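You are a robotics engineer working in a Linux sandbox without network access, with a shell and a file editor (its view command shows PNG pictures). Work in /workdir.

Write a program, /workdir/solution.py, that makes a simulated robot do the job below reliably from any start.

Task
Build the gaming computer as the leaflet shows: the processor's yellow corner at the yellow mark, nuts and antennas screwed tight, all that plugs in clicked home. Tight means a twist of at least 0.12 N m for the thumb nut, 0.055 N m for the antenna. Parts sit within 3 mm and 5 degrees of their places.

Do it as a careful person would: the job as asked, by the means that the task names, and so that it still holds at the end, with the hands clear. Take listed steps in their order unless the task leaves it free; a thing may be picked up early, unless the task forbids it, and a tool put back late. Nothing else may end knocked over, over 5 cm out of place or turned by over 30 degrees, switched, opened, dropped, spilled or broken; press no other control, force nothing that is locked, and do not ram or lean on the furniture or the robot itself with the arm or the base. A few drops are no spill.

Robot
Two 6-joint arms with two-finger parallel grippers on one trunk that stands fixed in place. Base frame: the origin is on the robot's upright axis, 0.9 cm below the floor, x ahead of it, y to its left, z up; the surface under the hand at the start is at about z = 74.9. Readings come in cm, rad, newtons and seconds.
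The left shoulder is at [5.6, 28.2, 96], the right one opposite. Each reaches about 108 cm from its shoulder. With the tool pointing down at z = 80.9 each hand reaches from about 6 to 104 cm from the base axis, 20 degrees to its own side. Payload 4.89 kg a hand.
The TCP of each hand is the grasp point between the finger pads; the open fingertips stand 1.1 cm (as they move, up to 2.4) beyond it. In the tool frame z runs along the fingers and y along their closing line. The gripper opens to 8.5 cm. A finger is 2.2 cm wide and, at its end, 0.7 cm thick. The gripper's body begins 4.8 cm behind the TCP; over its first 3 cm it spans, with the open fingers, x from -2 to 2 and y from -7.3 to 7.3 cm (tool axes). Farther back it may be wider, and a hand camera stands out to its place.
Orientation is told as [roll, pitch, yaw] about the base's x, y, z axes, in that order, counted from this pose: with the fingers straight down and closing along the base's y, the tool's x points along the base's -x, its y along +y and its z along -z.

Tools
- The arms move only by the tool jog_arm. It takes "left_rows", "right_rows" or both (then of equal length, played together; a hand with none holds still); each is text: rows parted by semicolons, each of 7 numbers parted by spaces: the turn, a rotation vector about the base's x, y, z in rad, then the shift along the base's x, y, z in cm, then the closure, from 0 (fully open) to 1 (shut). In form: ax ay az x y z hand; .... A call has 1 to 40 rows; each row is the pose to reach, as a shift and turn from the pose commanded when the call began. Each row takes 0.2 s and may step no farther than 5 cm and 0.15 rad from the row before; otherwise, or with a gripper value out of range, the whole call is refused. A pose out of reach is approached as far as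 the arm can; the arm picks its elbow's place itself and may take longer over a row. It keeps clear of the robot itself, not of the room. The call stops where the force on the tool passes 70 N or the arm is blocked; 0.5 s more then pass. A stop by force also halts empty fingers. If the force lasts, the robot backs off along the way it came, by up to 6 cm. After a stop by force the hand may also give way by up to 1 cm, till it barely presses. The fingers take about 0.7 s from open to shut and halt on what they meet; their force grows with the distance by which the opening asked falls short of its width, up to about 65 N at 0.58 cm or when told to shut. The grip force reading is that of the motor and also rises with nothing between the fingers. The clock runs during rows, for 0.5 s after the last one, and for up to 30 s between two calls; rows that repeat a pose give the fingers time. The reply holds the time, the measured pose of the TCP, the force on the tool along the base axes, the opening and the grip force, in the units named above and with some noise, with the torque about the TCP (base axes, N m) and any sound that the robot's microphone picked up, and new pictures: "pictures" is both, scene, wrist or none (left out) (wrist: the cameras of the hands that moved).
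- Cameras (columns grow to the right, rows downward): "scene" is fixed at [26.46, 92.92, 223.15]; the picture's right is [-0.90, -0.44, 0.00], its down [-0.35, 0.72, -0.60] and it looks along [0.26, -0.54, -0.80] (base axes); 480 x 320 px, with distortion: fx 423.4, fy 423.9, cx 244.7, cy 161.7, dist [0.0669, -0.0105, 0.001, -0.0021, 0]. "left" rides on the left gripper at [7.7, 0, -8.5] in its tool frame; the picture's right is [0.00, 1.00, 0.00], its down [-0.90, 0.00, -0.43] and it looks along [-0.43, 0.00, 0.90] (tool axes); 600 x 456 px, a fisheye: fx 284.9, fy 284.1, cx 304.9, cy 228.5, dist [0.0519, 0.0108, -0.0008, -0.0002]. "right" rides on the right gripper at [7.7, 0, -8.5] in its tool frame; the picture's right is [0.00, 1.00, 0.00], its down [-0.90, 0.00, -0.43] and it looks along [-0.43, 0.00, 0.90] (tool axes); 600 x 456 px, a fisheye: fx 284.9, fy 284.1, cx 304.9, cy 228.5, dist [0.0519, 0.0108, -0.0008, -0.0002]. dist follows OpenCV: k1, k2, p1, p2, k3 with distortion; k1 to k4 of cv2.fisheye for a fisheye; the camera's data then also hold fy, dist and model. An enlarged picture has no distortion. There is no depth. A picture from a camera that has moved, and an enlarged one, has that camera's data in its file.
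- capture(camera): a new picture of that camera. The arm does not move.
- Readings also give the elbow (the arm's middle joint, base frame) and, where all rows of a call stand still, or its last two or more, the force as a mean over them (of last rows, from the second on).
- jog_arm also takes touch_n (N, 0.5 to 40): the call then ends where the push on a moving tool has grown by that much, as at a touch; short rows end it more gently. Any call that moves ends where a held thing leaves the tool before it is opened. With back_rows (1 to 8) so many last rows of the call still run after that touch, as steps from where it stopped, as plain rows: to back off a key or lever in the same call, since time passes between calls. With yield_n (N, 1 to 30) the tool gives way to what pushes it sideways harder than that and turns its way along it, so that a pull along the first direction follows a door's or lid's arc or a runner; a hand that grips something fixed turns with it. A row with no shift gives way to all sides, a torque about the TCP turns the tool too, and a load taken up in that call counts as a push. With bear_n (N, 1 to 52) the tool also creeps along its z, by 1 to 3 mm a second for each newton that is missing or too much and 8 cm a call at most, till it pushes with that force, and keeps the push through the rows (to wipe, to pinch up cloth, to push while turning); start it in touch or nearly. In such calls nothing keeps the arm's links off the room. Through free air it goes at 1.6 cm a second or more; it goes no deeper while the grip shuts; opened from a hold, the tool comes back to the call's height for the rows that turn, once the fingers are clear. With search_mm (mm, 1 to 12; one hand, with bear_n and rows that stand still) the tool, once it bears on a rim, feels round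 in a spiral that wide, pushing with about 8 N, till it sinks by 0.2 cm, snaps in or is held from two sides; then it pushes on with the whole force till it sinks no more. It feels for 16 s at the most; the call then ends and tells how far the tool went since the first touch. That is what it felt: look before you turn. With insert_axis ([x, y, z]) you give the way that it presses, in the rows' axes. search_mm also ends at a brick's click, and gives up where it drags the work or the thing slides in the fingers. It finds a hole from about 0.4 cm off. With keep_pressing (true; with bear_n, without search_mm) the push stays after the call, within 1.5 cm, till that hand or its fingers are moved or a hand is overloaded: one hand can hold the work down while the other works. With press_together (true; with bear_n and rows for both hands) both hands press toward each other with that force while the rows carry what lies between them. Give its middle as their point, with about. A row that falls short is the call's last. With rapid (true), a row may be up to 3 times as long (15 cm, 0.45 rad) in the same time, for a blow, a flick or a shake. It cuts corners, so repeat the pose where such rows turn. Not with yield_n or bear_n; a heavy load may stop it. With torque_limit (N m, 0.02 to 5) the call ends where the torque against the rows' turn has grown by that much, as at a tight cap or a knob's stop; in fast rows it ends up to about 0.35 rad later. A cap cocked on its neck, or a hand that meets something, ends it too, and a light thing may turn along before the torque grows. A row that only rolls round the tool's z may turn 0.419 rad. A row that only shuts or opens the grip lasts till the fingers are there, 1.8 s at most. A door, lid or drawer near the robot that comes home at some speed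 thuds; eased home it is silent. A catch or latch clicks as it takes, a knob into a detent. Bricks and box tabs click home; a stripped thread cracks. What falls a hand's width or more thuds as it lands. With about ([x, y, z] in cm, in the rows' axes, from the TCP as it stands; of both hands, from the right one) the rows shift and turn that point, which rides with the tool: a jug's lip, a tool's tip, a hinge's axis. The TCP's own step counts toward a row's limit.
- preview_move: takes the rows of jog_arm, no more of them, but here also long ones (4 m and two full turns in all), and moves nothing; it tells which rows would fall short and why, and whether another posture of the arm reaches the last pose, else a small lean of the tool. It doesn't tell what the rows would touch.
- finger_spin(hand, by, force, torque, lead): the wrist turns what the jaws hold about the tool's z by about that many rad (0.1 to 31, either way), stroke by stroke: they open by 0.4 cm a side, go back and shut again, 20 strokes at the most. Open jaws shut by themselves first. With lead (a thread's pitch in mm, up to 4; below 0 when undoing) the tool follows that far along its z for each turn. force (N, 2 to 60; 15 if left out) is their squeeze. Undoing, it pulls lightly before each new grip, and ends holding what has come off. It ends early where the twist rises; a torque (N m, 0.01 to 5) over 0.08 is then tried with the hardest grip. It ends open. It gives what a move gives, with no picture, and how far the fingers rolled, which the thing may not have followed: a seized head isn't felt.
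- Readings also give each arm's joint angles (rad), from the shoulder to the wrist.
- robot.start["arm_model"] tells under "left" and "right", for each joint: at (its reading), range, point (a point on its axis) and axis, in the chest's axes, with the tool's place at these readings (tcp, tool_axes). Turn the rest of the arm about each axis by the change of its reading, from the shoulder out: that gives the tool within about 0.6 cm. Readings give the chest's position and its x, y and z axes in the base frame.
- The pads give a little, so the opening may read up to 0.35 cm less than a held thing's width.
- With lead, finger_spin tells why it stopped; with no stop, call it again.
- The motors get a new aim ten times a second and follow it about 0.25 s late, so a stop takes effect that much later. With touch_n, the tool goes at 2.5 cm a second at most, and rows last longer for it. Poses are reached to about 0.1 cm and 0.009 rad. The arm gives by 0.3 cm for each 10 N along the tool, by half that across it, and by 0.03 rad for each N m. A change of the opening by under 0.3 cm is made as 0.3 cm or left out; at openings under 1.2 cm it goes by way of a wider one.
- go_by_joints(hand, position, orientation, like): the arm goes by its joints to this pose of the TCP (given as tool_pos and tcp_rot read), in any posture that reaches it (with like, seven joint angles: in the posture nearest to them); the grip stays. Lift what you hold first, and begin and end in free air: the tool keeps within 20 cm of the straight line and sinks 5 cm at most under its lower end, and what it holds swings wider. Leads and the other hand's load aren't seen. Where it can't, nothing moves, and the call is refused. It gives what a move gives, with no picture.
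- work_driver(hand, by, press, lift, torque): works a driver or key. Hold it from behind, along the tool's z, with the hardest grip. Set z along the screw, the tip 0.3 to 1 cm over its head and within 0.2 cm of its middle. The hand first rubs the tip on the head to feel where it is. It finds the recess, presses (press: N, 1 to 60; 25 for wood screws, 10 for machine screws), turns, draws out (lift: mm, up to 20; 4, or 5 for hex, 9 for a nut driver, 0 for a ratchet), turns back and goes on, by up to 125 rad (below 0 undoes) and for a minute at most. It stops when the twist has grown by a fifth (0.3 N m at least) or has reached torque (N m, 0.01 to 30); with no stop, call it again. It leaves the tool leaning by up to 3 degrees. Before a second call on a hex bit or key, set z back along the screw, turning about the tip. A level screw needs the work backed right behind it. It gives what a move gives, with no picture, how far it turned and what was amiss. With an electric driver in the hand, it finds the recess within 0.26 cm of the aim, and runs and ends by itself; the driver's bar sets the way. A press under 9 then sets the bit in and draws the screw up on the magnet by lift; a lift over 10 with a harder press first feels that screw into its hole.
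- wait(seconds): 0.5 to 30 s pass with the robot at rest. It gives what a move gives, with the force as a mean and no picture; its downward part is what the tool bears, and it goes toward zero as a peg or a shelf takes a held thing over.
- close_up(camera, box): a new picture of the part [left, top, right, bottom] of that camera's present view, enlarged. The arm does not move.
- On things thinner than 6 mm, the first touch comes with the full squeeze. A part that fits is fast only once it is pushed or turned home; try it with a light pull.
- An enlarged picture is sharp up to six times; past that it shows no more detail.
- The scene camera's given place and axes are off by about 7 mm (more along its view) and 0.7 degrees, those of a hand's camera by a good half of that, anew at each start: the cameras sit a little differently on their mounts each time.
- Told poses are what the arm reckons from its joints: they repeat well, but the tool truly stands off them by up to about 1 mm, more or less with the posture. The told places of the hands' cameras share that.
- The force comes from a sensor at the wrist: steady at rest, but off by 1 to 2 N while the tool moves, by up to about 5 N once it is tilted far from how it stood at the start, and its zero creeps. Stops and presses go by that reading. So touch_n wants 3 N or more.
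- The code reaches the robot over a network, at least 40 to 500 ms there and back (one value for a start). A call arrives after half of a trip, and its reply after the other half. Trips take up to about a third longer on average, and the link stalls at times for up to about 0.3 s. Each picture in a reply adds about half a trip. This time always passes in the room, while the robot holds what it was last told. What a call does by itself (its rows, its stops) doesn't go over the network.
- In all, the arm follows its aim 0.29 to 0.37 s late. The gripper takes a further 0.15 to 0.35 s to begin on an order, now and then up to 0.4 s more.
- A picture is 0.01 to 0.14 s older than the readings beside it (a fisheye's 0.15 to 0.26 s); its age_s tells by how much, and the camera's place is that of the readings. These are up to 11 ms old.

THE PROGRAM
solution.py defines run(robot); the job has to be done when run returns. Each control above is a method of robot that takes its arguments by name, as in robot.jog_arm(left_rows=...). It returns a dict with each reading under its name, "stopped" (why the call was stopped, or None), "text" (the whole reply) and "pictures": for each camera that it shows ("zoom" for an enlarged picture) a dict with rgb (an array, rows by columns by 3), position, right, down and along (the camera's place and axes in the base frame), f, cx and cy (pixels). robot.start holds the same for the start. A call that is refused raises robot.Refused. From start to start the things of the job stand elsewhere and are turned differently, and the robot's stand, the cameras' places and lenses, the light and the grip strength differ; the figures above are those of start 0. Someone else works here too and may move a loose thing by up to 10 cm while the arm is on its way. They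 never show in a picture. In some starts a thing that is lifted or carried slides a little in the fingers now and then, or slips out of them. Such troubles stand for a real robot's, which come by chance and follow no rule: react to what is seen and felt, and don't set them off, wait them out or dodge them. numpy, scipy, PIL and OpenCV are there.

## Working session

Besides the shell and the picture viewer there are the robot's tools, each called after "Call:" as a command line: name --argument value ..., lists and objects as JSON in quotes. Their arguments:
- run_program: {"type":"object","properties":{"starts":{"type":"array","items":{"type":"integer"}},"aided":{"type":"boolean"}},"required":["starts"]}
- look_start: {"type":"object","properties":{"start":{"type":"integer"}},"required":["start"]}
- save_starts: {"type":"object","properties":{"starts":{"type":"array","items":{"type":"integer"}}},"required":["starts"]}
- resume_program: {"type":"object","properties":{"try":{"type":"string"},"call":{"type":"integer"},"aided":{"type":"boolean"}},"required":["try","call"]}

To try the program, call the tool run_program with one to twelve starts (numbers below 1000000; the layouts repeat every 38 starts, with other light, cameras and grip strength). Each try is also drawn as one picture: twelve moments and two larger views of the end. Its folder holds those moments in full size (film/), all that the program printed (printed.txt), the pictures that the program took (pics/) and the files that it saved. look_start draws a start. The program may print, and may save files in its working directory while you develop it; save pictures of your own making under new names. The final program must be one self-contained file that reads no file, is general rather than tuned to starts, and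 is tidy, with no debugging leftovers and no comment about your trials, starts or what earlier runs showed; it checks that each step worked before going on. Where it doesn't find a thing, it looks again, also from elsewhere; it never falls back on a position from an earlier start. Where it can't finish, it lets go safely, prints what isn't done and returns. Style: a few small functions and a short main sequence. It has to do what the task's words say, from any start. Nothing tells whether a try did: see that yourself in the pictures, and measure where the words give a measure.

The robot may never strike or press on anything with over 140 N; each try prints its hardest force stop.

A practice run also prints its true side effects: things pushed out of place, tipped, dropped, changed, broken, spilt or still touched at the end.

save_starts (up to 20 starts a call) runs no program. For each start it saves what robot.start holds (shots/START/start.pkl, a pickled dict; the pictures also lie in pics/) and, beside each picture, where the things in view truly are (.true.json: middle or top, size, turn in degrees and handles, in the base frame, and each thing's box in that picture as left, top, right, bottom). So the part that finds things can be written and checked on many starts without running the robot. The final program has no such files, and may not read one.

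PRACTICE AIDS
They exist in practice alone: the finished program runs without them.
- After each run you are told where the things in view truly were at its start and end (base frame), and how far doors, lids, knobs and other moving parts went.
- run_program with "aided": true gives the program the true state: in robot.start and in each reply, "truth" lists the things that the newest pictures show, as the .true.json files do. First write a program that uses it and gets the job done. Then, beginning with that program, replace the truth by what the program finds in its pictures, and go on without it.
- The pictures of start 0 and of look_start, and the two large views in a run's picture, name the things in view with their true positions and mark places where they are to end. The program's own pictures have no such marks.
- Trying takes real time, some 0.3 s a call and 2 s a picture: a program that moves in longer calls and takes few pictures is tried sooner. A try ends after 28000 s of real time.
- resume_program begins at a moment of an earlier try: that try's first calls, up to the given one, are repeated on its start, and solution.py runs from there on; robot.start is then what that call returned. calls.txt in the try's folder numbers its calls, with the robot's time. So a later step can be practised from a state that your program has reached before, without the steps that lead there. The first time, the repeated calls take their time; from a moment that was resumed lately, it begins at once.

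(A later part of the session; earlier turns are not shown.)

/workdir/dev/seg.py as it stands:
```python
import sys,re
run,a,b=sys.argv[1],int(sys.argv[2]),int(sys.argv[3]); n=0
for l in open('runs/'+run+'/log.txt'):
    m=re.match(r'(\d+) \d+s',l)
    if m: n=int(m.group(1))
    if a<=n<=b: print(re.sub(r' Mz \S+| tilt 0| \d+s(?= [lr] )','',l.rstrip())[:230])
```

View /workdir/dev/m.png

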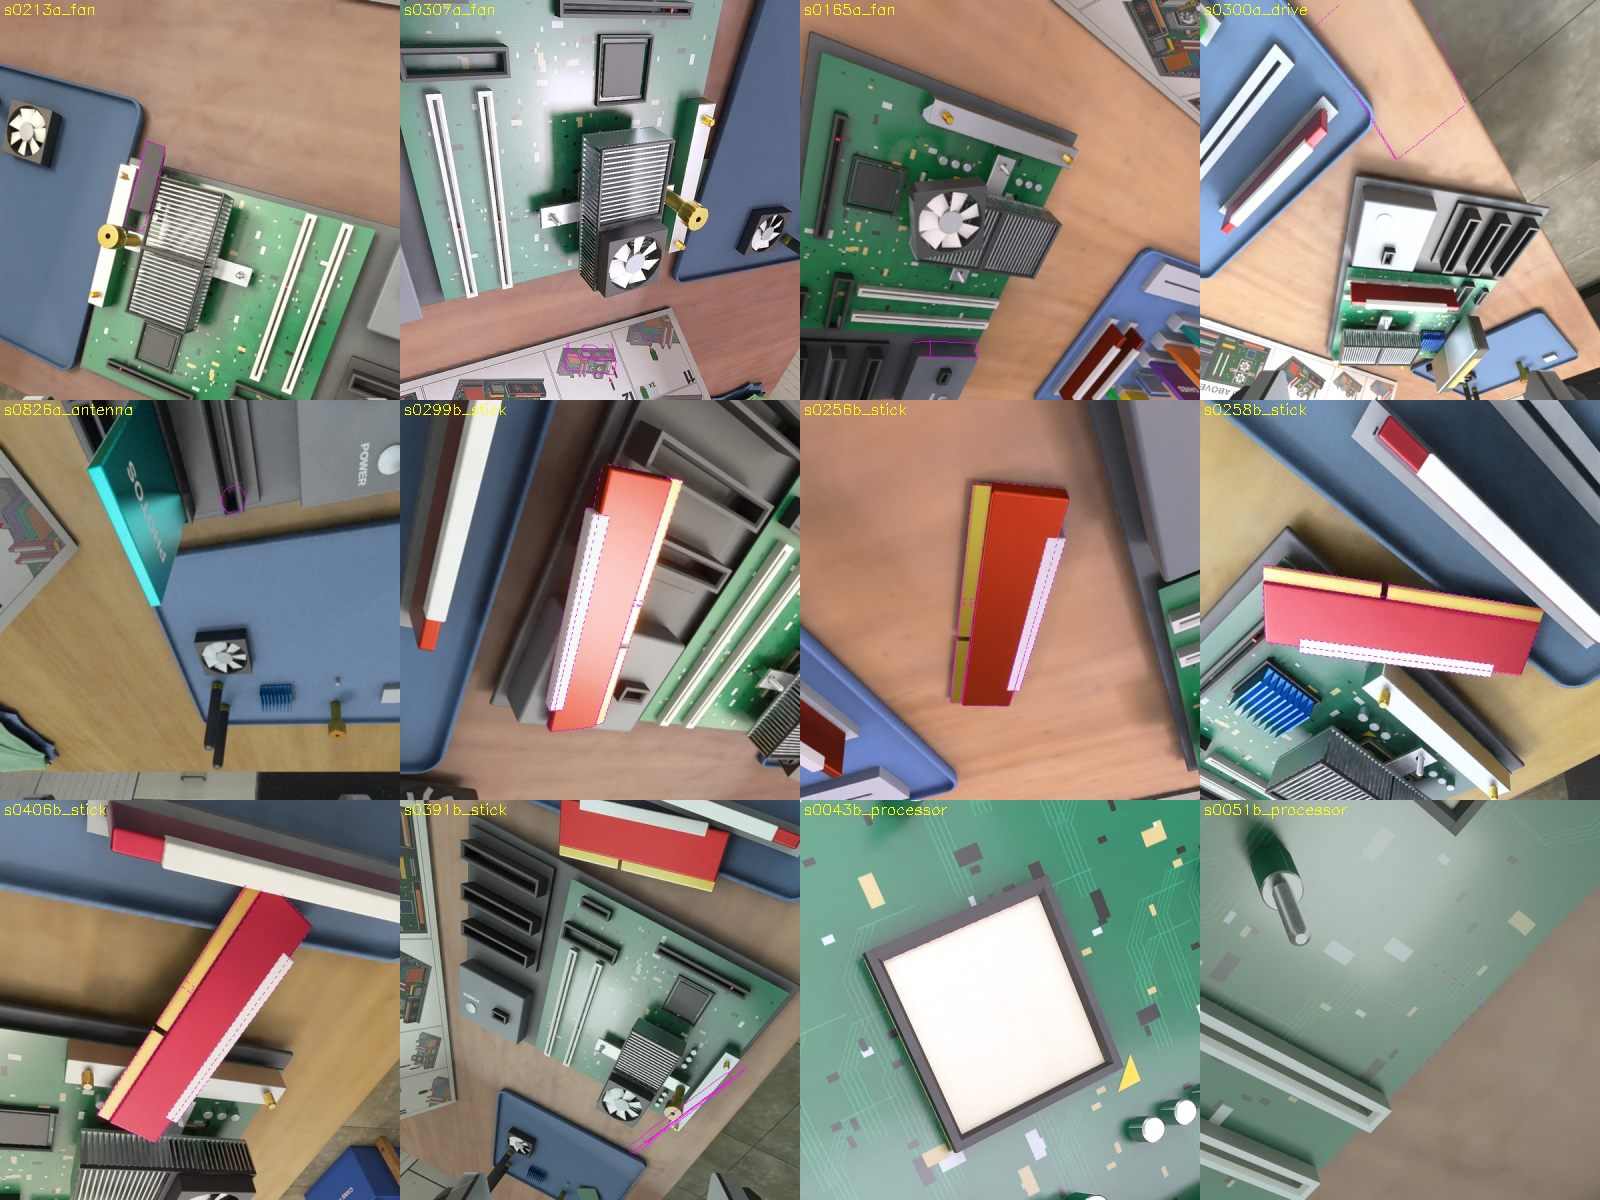

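```bash
cd /workdir && cat src/f_vision.py
```

```text
# ------------------------------------------------------------------------------------------------------ vision

DIRECTIONS = 8


def hue_plane(rgb):
    """A colour's place in the plane of hue and saturation, and the logarithm of its brightness."""
    red, green, blue = np.moveaxis(np.asarray(rgb, np.float32), -1, 0)
    value = np.maximum(np.maximum(red, green), blue) + 12
    return np.stack([red - (green + blue) / 2, 0.87 * (green - blue)], -1) / value[..., None], np.log(value)


class View:
    """An enlarged picture from a hand's camera, with the boxes of the arms that may hide things in it."""

    def __init__(self, picture, arm, blockers):
        self.rgb, self.arm, self.blockers = picture["rgb"], arm, blockers
        self.focal, self.middle, self.told = picture["f"], np.array([picture["cx"], picture["cy"]]), camera_pose(picture)
        self.size = np.array(self.rgb.shape[1::-1])
        self.image = cv2.GaussianBlur(np.sqrt(self.rgb.astype(np.float32) + 12), (0, 0), 0.8)
        self.grain = max(0.12, 2 * float(np.median(norm(np.diff(self.image[::4], axis=1)))))

    @property
    def pose(self):
        return self.told @ self.arm.lens

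    @property
    def tool(self):
        return self.told @ inv(self.arm.mount)

    def pixels(self, points):
        """Where points, given in the camera's axes, are in the picture."""
        return self.middle + self.focal * points[..., :2] / np.maximum(points[..., 2:], 1)

    def shows(self, pixels):
        return ((pixels > 4) & (pixels < self.size - 5)).all(-1)

    def evidence(self):
        """For each named colour and each direction of an edge, how much every pixel speaks for it."""
        hue, light = hue_plane(cv2.GaussianBlur(self.rgb, (0, 0), 0.8))
        layers = []
        for colour in COLOURS.values():
            own_hue, own_light = hue_plane(colour)
            paler = dot(hue - own_hue, own_hue / max(norm(own_hue), 0.2))
            miss = (dot(hue - own_hue, hue - own_hue) - 0.6 * paler ** 2) / 0.13 ** 2 + (light - own_light) ** 2 / 0.5 ** 2
            likely = np.exp(-miss / 2)
            layers.append(np.minimum(np.log(0.35 + 0.65 * likely / min(likely.mean() + 0.01, 0.2)), 1.5))
        slopes = [cv2.Sobel(self.image, -1, *order) / 8 for order in ((1, 0), (0, 1))]
        strength = dot(slopes[0], slopes[0]) + dot(slopes[1], slopes[1])
        for angle in np.arange(DIRECTIONS) * np.pi / DIRECTIONS:
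            across = float(np.cos(angle)) * slopes[1] - float(np.sin(angle)) * slopes[0]
            layers.append((dot(across, across) / (strength + 1e-9)) ** 8 * strength / (strength + self.grain ** 2))
        free = np.ones(self.rgb.shape[:2], np.float32)
        for outline in corners(carry(inv(self.pose), self.blockers)[:, None]):
            if outline[:, 2].min() > 1:
                cv2.fillConvexPoly(free, cv2.convexHull(self.pixels(outline).astype(np.int32)), 0)
        return np.array(layers, np.float32), free

    def softened(self, blur):
        """The evidence at a size that forgives a miss of so many pixels, and the factor that it was shrunk by."""
        layers, free = self.evidence
        shrink, soft = min(1, 1.2 / blur), []
        for index, layer in enumerate(layers):
            if index >= len(COLOURS):
                layer = cv2.dilate(layer, np.ones((2 * round(blur / 2) + 1,) * 2, np.uint8))
                layer = layer - 0.7 * cv2.blur(layer, (int(12 * blur) + 9,) * 2)
            small = cv2.resize(layer * free, None, fx=shrink, fy=shrink, interpolation=cv2.INTER_AREA)
            soft.append(cv2.GaussianBlur(small, (0, 0), 0.8))
        return np.array(soft), shrink

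    def crossings(self, pixels, tangents, reach):
        """Across each model edge: the offsets of the picture's edges and their strengths, in half pixels' steps."""
        normals, offsets = tangents[:, ::-1] * [-1, 1], np.arange(-reach - 1, reach + 1.1, 0.5)
        lines = pixels[:, None] + offsets[:, None] * normals[:, None]
        a, b, c, d = (cv2.remap(self.image, (lines + s * tangents[:, None]).astype(np.float32), None, cv2.INTER_LINEAR,
                                borderMode=cv2.BORDER_REPLICATE) for s in (-3, -1, 1, 3))
        profile, along = (a + b + c + d) / 4, norm(a + b - c - d)[:, 2:-2] / 8
        slope = norm(profile[:, 2:] - profile[:, :-2])
        before, peak, after = slope[:, :-2], slope[:, 1:-1], slope[:, 2:]
        fine = np.clip(0.25 * (before - after) / (before + after - 2 * peak - 1e-6), -0.25, 0.25)
        clear, parallel = (peak ** 2 / (peak ** 2 + other ** 2 + 1e-9) for other in (self.grain, along))
        return offsets[2:-2] + fine, (peak > before) * (peak >= after) * clear * parallel ** 6


def outlined(edges):
    """Which edge samples, given in a camera's axes, are creases that face it or lie on the outline."""
    a, b = dot(edges[..., 0, :], edges[..., 2, :]) < 0, dot(edges[..., 0, :], edges[..., 3, :]) < 0
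    bend = dot(edges[..., 2, :], edges[..., 3, :]) / dot(edges[..., 2, :], edges[..., 2, :])
    return np.where((bend > 0.5) & (bend < 0.999), a ^ b, a | b)


def bare(shape):
    """Edge and skin samples without those that the shape itself covers."""
    axes = shape.cores[:, 1:] / dot(shape.cores[:, 1:], shape.cores[:, 1:])[..., None]

    def outside(points):
        return (abs(np.tensordot(points, axes, (1, 2)) - dot(shape.cores[:, :1], axes)).max(2) > 0.99).all(1)

    open_edges = outside(shape.edges[:, 0] + 0.05 * shape.edges[:, 3])
    open_skin = np.all([outside(shape.skin[:, 0] + d * unit(shape.skin[:, 1])) for d in (0.05, 0.35, 0.7)], 0)
    return shape.edges[open_edges], shape.skin[open_skin], shape.colours[open_skin]


def likeness(views, shape, poses, slack, samples=120):
    """How well the shape's colours and edges fit the pictures at each pose, give or take slack cm."""
    edges, skin, colours = bare(shape)
    area = norm(skin[:, 1])
    area /= np.sqrt((colours[:, None] == colours) @ area)
    chosen = RANDOM.choice(len(skin), samples, p=area / area.sum())
    skin, colours = skin[chosen], np.array([list(COLOURS).index(name) for name in colours[chosen]])
    edges = edges[RANDOM.permutation(len(edges))[:samples]]
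    sums = np.zeros((2, 2, len(poses)))
    for view in views:
        local = (inv(view.pose) @ poses).astype(np.float32)
        layers, shrink = view.softened(max(slack * view.focal / np.median(norm(local[:, :3, 3])), 1))

        def tally(layer, pixels, counts):
            column, row = np.clip((pixels + 0.5) * shrink, 0, np.array(layers.shape[:0:-1]) - 1).astype(int).transpose(2, 0, 1)
            inside = counts & view.shows(pixels)
            return (layers[layer, row, column] * inside).sum(1), (inside.sum(1) + counts.sum(1)) / 2 + 1

        for part in np.array_split(np.arange(len(poses)), len(poses) * samples // 200000 + 1):
            faces, lines = carry(local[part], skin.astype(np.float32)), carry(local[part], edges.astype(np.float32))
            sums[0][:, part] += tally(colours, view.pixels(faces[:, :, 0]), dot(faces[:, :, 0], faces[:, :, 1]) < 0)
            pixels = view.pixels(lines[:, :, 0])
            run = view.pixels(lines[:, :, 0] + 0.1 * lines[:, :, 1]) - pixels
            direction = np.rint(np.arctan2(run[..., 1], run[..., 0]) * DIRECTIONS / np.pi).astype(int) % DIRECTIONS
            sums[1][:, part] += tally(len(COLOURS) + direction, pixels, outlined(lines))
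    return sums[0, 0] / sums[0, 1] + 3 * sums[1, 0] / sums[1, 1]


def search(views, shape, poses, jitter, tries=2400, axes=None):
    """The likeliest poses near a coarse set of guesses, best first, with their scores. jitter: how far off a guess
    may be, as a shift along and a turn about the axes, by default the base's, and a change of size."""
    middle, slack = corners(shape.solids).mean(0), max(jitter[:3])
    scores = likeness(views, shape, poses, slack)
    for share, each in ((1, 40), (0.6, 80), (0.35, 160), (0.2, 300), (0.1, 480)):
        poses = np.repeat(poses[np.resize(np.argsort(-scores), tries // each), None], each, 1)
        change = RANDOM.normal(size=poses.shape[:2] + (7,)) * np.multiply(jitter, share)
        change[:, 0] = 0
        if axes is not None:
            change[..., :6] = change[..., :6] @ np.kron(np.eye(2), axes[:3, :3].T)
        poses = about(poses[..., :3, :3] @ middle + poses[..., :3, 3], change) @ poses
        poses[..., :3, :3] *= 1 + change[..., 6, None, None]
        scores = likeness(views, shape, poses.reshape(-1, 4, 4), 0.6 * share * slack, 300).reshape(len(poses), -1)
        poses, scores = poses[np.arange(len(poses)), scores.argmax(1)], scores.max(1)
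    return poses[np.argsort(-scores)], np.sort(scores)[::-1]


def rounded_off(edges, radii, creases):
    """Where edge samples, given in a camera's axes, appear when the edges are rounded."""
    corner, aside = unit(edges[:, 2:]).sum(1), unit(np.cross(edges[:, 0], edges[:, 1]))
    outward = np.where(creases[:, None], unit(corner), aside * np.sign(dot(aside, corner))[:, None])
    return edges[:, 0] + radii[:, None] * (outward - corner)


def edge_rows(view, shape, blockers, place, nudged):
    """The model's visible edge samples in one picture: pixels, tangents, and how they move with each unknown."""
    edges = carry(place, shape.edges)
    facing = dot(edges[:, :1], edges[:, 2:]) < 0
    crisp = ~facing.all(1) | (shape.radii * view.focal < 5 * edges[:, 0, 2])
    seen = np.nonzero(outlined(edges) & crisp & view.shows(view.pixels(edges[:, 0])) & (edges[:, 0, 2] > 2))[0]
    proud = edges[:, 0] + 0.03 * (edges[:, 2:] * facing[..., None]).sum(1)
    solids = np.concatenate([carry(place, shape.cores), carry(inv(view.pose), blockers)])
    seen = seen[~hidden(proud[seen], np.zeros(3), solids)]
    points, pixels = shape.edges[seen, 0], view.pixels(edges[seen, 0])
    tangents = unit(view.pixels(edges[seen, 0] + 0.01 * edges[seen, 1]) - pixels)
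    slopes = np.array([dot(view.pixels(apply(T, points)) - pixels, tangents[:, ::-1] * [-1, 1]) for T in nudged]).T
    doubt = np.hypot(0.7, 0.02 * view.focal / edges[seen, 0, 2])
    return view.pixels(rounded_off(edges[seen], shape.radii[seen], facing[seen].all(1))), tangents, slopes, doubt


def leverage(slopes):
    """Weights for edge samples, by which the few that alone tell of an unknown count for more."""
    weights = dot(slopes @ inv(slopes.T @ slopes / len(slopes) + np.eye(slopes.shape[1])), slopes) + 1
    return weights / weights.sum()


def settle(offsets, strengths, slopes, doubt, x, starts):
    """From each start, the nearest step of the unknowns that puts the model's edges on the pictures' edges.
    Returns the steps, best first, and the share of the edges that each of them finds."""
    rows, weights, steps = np.arange(len(slopes)), leverage(slopes), starts
    products = (slopes[:, :, None] * slopes[:, None]).reshape(len(slopes), -1)
    for width, kept in ((3, 150), (1.7, 80), (1.2, 40), (0.9, 20)) if len(starts) > 1 else ((1.3, 1), (0.9, 1), (0.9, 1)):
        blur = 2 * width * float(np.median(doubt))
        near, pull = (np.pad(cv2.GaussianBlur(table, (0, 1), blur, borderType=cv2.BORDER_CONSTANT), ((0, 0), (1, 1)))
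                      for table in (strengths, strengths * offsets))
        pull, near = pull / (near + 1e-9), np.minimum(2.5 * blur * near, 1)
        for last in (False, False, False, True):
            columns = np.clip(2 * steps @ slopes.T + near.shape[1] / 2, 0, near.shape[1] - 1).astype(int)
            shares = near[rows, columns] @ weights
            best = np.argsort(0.002 * dot(x + steps, x + steps) - shares)[:kept]
            steps, shares, columns = steps[best], shares[best], columns[best]
            if not last:
                trust = 0.15 * near[rows, columns] / (near[rows, columns] + 0.15) / doubt ** 2
                normal = (trust @ products).reshape(-1, len(x), len(x)) + np.eye(len(x))
                steps = np.linalg.solve(normal, ((trust * pull[rows, columns]) @ slopes - x)[..., None])[..., 0]
    return steps, near[rows, columns] ** 3 @ weights


def fit(sightings, places, sigma):
    """Fits unknowns, each near zero within its sigma, so that model edges lie on the pictures' edges.

    sightings: (view, shape, boxes that may hide it). places(x): each shape's pose in its camera's axes.
    Returns the unknowns and the share of the model's edges that were found."""
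    x, nudges = np.zeros(len(sigma)), 0.01 * np.eye(len(sigma))
    for spreads in ((1.2, 0.6, 0.3), (0.5,), ()):
        variants = np.array([places((x + nudge) * sigma) for nudge in nudges])
        rows = [(sighting[0], *edge_rows(*sighting, T, variants[:, n]))
                for n, (sighting, T) in enumerate(zip(sightings, places(x * sigma)))]
        rows = [row for row in rows if len(row[1])]
        if sum(len(row[1]) for row in rows) < 12:
            return x * sigma, 0.0
        slopes, doubt = 100 * np.vstack([row[3] for row in rows]), np.hstack([row[4] for row in rows])
        reach = int(np.clip(3 * max(spreads, default=0) * np.percentile(norm(slopes), 80), 10, 120))
        offsets, strengths = map(np.vstack, zip(*(row[0].crossings(*row[1:3], reach) for row in rows)))
        steps = np.zeros((1, len(x)))
        for width in spreads:
            jumps = RANDOM.normal(size=(1500, len(x))) * RANDOM.random((1500, 1)) * (RANDOM.random((1500, len(x))) < 0.7)
            starts = np.vstack([steps, steps[RANDOM.integers(len(steps), size=1500)] + 2 * width * jumps])
            some = slice(None, None, len(slopes) // 700 + 1)
            steps = settle(offsets[some], strengths[some], slopes[some], doubt[some], x, starts)[0]
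        steps, shares = settle(offsets, strengths, slopes, doubt, x, steps[:1])
        x = x + steps[0]
    return x * sigma, float(shares[0])
```

```bash
cd /workdir && python dev/seg.py 023_start21 33 75 | grep -E 'plan|sharpen|TROUBLE|touch|aside' | sed -E 's/( [.0-9-]+\/[.0-9-]+){3,}//' | cut -c1-150; python dev/seg.py 023_start24 100 215 | grep -E 'plan|sharpen|left the tool|aside|in_grip' | sed -E 's/( [.0-9-]+\/[.0-9-]+){3,}//' | cut -c1-150; python dev/seg.py 023_start10 385 478 | grep -E 'plan|sharpen' | sed -E 's/( [.0-9-]+\/[.0-9-]+){3,}//' | cut -c1-150 | head -12
```

```text
TROUBLE 34 processor it slipped out of the fingers
sharpen [81.48 16.75 75.76] up [.01 .02 1.] TRUE [.02 .05 -.06]
sharpen [81.49 16.74 75.43] up [.01 0. -1.] TRUE [.01 .06 .27]
plan right hand_over 24.8 z [-.38 0. .92] w 3.69
50 r 10 touch_n=4 [81.46 16.42 77.4] F [.4 -.1 -1.] w 4.45 .1
58 l 17 touch_n=4 [82.02 10.41 100.34] F [-.3 .9 .2] w 4.45 .1
plan left hand_over 7.0 z [-0. .99 -.13] w 3.69
aside .30/.55 .06/.32 [0. 0. 0.] [0. 0. -0.] TRUE [-.03 .11 -.3] tilt 162
71 r 40 touch_n=4 [83.69 -20.31 97.83] F [0. -.6 -1.6] w 8.53 .1
72 r 23 touch_n=4 [83.37 -19.83 95.78] F [0. -.2 -1.5] w 8.53 .1
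TROUBLE 75 processor the jaws did not get it
plan left hand_over 7.0 z [-0. .99 -.13] w 3.69
101 l 12 [77.25 -14.67 90.05] F [1. .2 .6] w .0 49.3 row 12 (left hand): the held thing left the tool
sharpen [78.56 -15.98 80.05] up [.49 .86 .13] TRUE [.04 .08 -.05] tilt 83
sharpen [78.63 -15.94 80.08] up [.5 .86 .13] TRUE [-.03 .04 -.08] tilt 83
plan right set_down 4.4 z [-.4 -.69 -.61] w 1.85
in_grip .55/1.01 [.02 -.04 -0.] [-.3 -.2 0.] TRUE [-.04 -0. -.1] tilt 1
plan right mount .0 z [0. 0. -1.] w 1.85
134 r 15 [72.33 -10.65 89.25] F [-.3 -.5 .1] w .0 63.9 row 7 (right hand): the held thing left the tool
sharpen [66.25 -8.2 74.01] up [-.14 .98 .14] TRUE [.05 .1 -.01] tilt 83
sharpen [66.29 -8.12 74.02] up [-.19 .97 .13] TRUE [.01 .02 -.02] tilt 83
sharpen [66.32 -8.25 73.94] up [.38 .91 .17] TRUE [-.02 .15 .06] tilt 83
sharpen [66.22 -8.11 73.86] up [.32 .94 .12] TRUE [.08 .01 .14] tilt 83
plan left set_down 5.0 z [.43 -.75 -.5] w 1.85
in_grip .19/.60 [.05 0. .01] [-.2 1. -.1] TRUE [-.06 -.05 -.21] tilt 2
aside .47/.76 .11/.37 [-.03 -.01 -.15] [-.3 1.4 -0.] TRUE [.12 -.04 -.06] tilt 2
in_grip .12/.50 [.11 .02 .05] [0. -.1 -0.] TRUE [.01 -.06 -.11] tilt 2
plan right mount .0 z [0. 0. -1.] w 1.85
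179 r 14 [74.96 -17.09 92.91] F [-.4 -.5 .5] w .0 58.9 row 10 (right hand): the held thing left the tool {'heard': 'thud'}
sharpen [63.71 -19.94 75.38] up [.03 -.66 .75] TRUE [11.79 8.84 1.52] tilt 56
sharpen [64. -19.93 75.69] up [.04 -.64 .77] TRUE [11.5 8.83 1.21] tilt 56
sharpen [75.52 -11.22 76.9] up [.63 .53 .57] TRUE [-.02 .12 -0.] tilt 56
sharpen [75.5 -11.08 76.91] up [.63 .54 .56] TRUE [-0. -.02 -.01] tilt 56
plan right drag 10.6
sharpen [65.43 -17.35 73.82] up [-.26 .89 -.38] TRUE [10.07 6.25 3.08] tilt 56
sharpen [75.5 -11.18 76.97] up [-.36 -.74 .57] TRUE [-0. .08 -.07] tilt 56
sharpen [80.31 -24.25 78.43] up [-.64 .73 .24] TRUE [-.91 -1.15 -1.93] tilt 90
sharpen [80.02 -25.61 78.03] up [-.65 -.73 -.2] TRUE [-.62 .21 -1.53] tilt 90
sharpen [79.61 -25.5 77.1] up [.39 .92 -.03] TRUE [-.21 .1 -.6] tilt 90
sharpen [79.57 -25.87 76.29] up [.26 .96 .06] TRUE [-.17 .47 .21] tilt 90
sharpen [77.51 -25.02 79.03] up [-.62 .78 -.08] TRUE [1.89 -.38 -2.53] tilt 90
sharpen [91.66 -3.57 78.8] up [.03 -1. -.07] TRUE [-12.26 -21.83 -2.3] tilt 90
sharpen [63.12 -13.38 76.11] up [.01 -.02 1.] TRUE [16.28 -12.02 .39] tilt 90
sharpen [63.18 -13.55 75.26] up [.01 .17 .99] TRUE [16.22 -11.85 1.24] tilt 90
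plan right shove 25.0
sharpen [78.66 -25.67 76.37] up [.08 1. .03] TRUE [-.06 -.03 .13] tilt 90
sharpen [78.55 -25.69 76.46] up [.13 .99 .03] TRUE [.05 -.01 .04] tilt 90
plan right shove 25.0
```

```bash
cd /workdir; wc -l src/*.py dev/*.py; ls runs | tail -30
```

```text
   137 src/a_geom.py
   237 src/b_shapes.py
   168 src/c_arm.py
    48 src/d_world.py
    99 src/e_plan.py
   228 src/f_vision.py
   117 src/g_bench.py
   137 src/h_survey.py
   221 src/h_track.py
   228 src/i_moves.py
   273 src/j_skills.py
    68 src/k_main.py
    23 dev/a1.py
    21 dev/a2.py
    17 dev/after.py
    35 dev/ba.py
    47 dev/ba2.py
     9 dev/blob.py
    26 dev/brief.py
     5 dev/build.py
    12 dev/cal.py
    27 dev/cal2.py
    13 dev/cal3.py
    14 dev/card.py
    30 dev/card2.py
    44 dev/cases.py
    18 dev/col.py
    20 dev/comp.py
    17 dev/d1.py
    18 dev/d2.py
     4 dev/d3.py
    43 dev/dims.py
    29 dev/ds.py
     2 dev/ed.py
    18 dev/ev.py
    11 dev/ev2.py
    13 dev/ev3.py
     9 dev/ev4.py
    83 dev/fitlib.py
    35 dev/layout.py
  1961 dev/lib.py
    53 dev/lib0.py
    23 dev/loc.py
    16 dev/m1.py
    19 dev/m2.py
    22 dev/m3.py
    16 dev/m4.py
     8 dev/m5.py
    50 dev/m6.py
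    10 dev/mont.py
    12 dev/ov.py
    10 dev/pads.py
    25 dev/pads2.py
     6 dev/plan.py
    16 dev/pushes.py
     6 dev/seg.py
    36 dev/sim.py
    13 dev/stitch.py
   218 dev/t.py
    29 dev/t2.py
    10 dev/tab.py
    12 dev/tab2.py
    13 dev/top.py
    34 dev/vt.py
    21 dev/x_cal.py
     3 dev/x_cfg.py
    14 dev/x_crack.py
   132 dev/x_dbg.py
    21 dev/x_drag.py
    27 dev/x_mech.py
    29 dev/x_sub.py
    14 dev/x_survey.py
  5483 total
021_start15
021_start16
021_start19
021_start20
021_start3
021_start4
021_start7
021_start8
022_start10
022_start11
022_start14
022_start15
022_start17
022_start2
022_start20
022_start22
022_start4
022_start5
022_start6
022_start7
023_start0
023_start10
023_start13
023_start17
023_start18
023_start21
023_start23
023_start24
023_start6
023_start9
```

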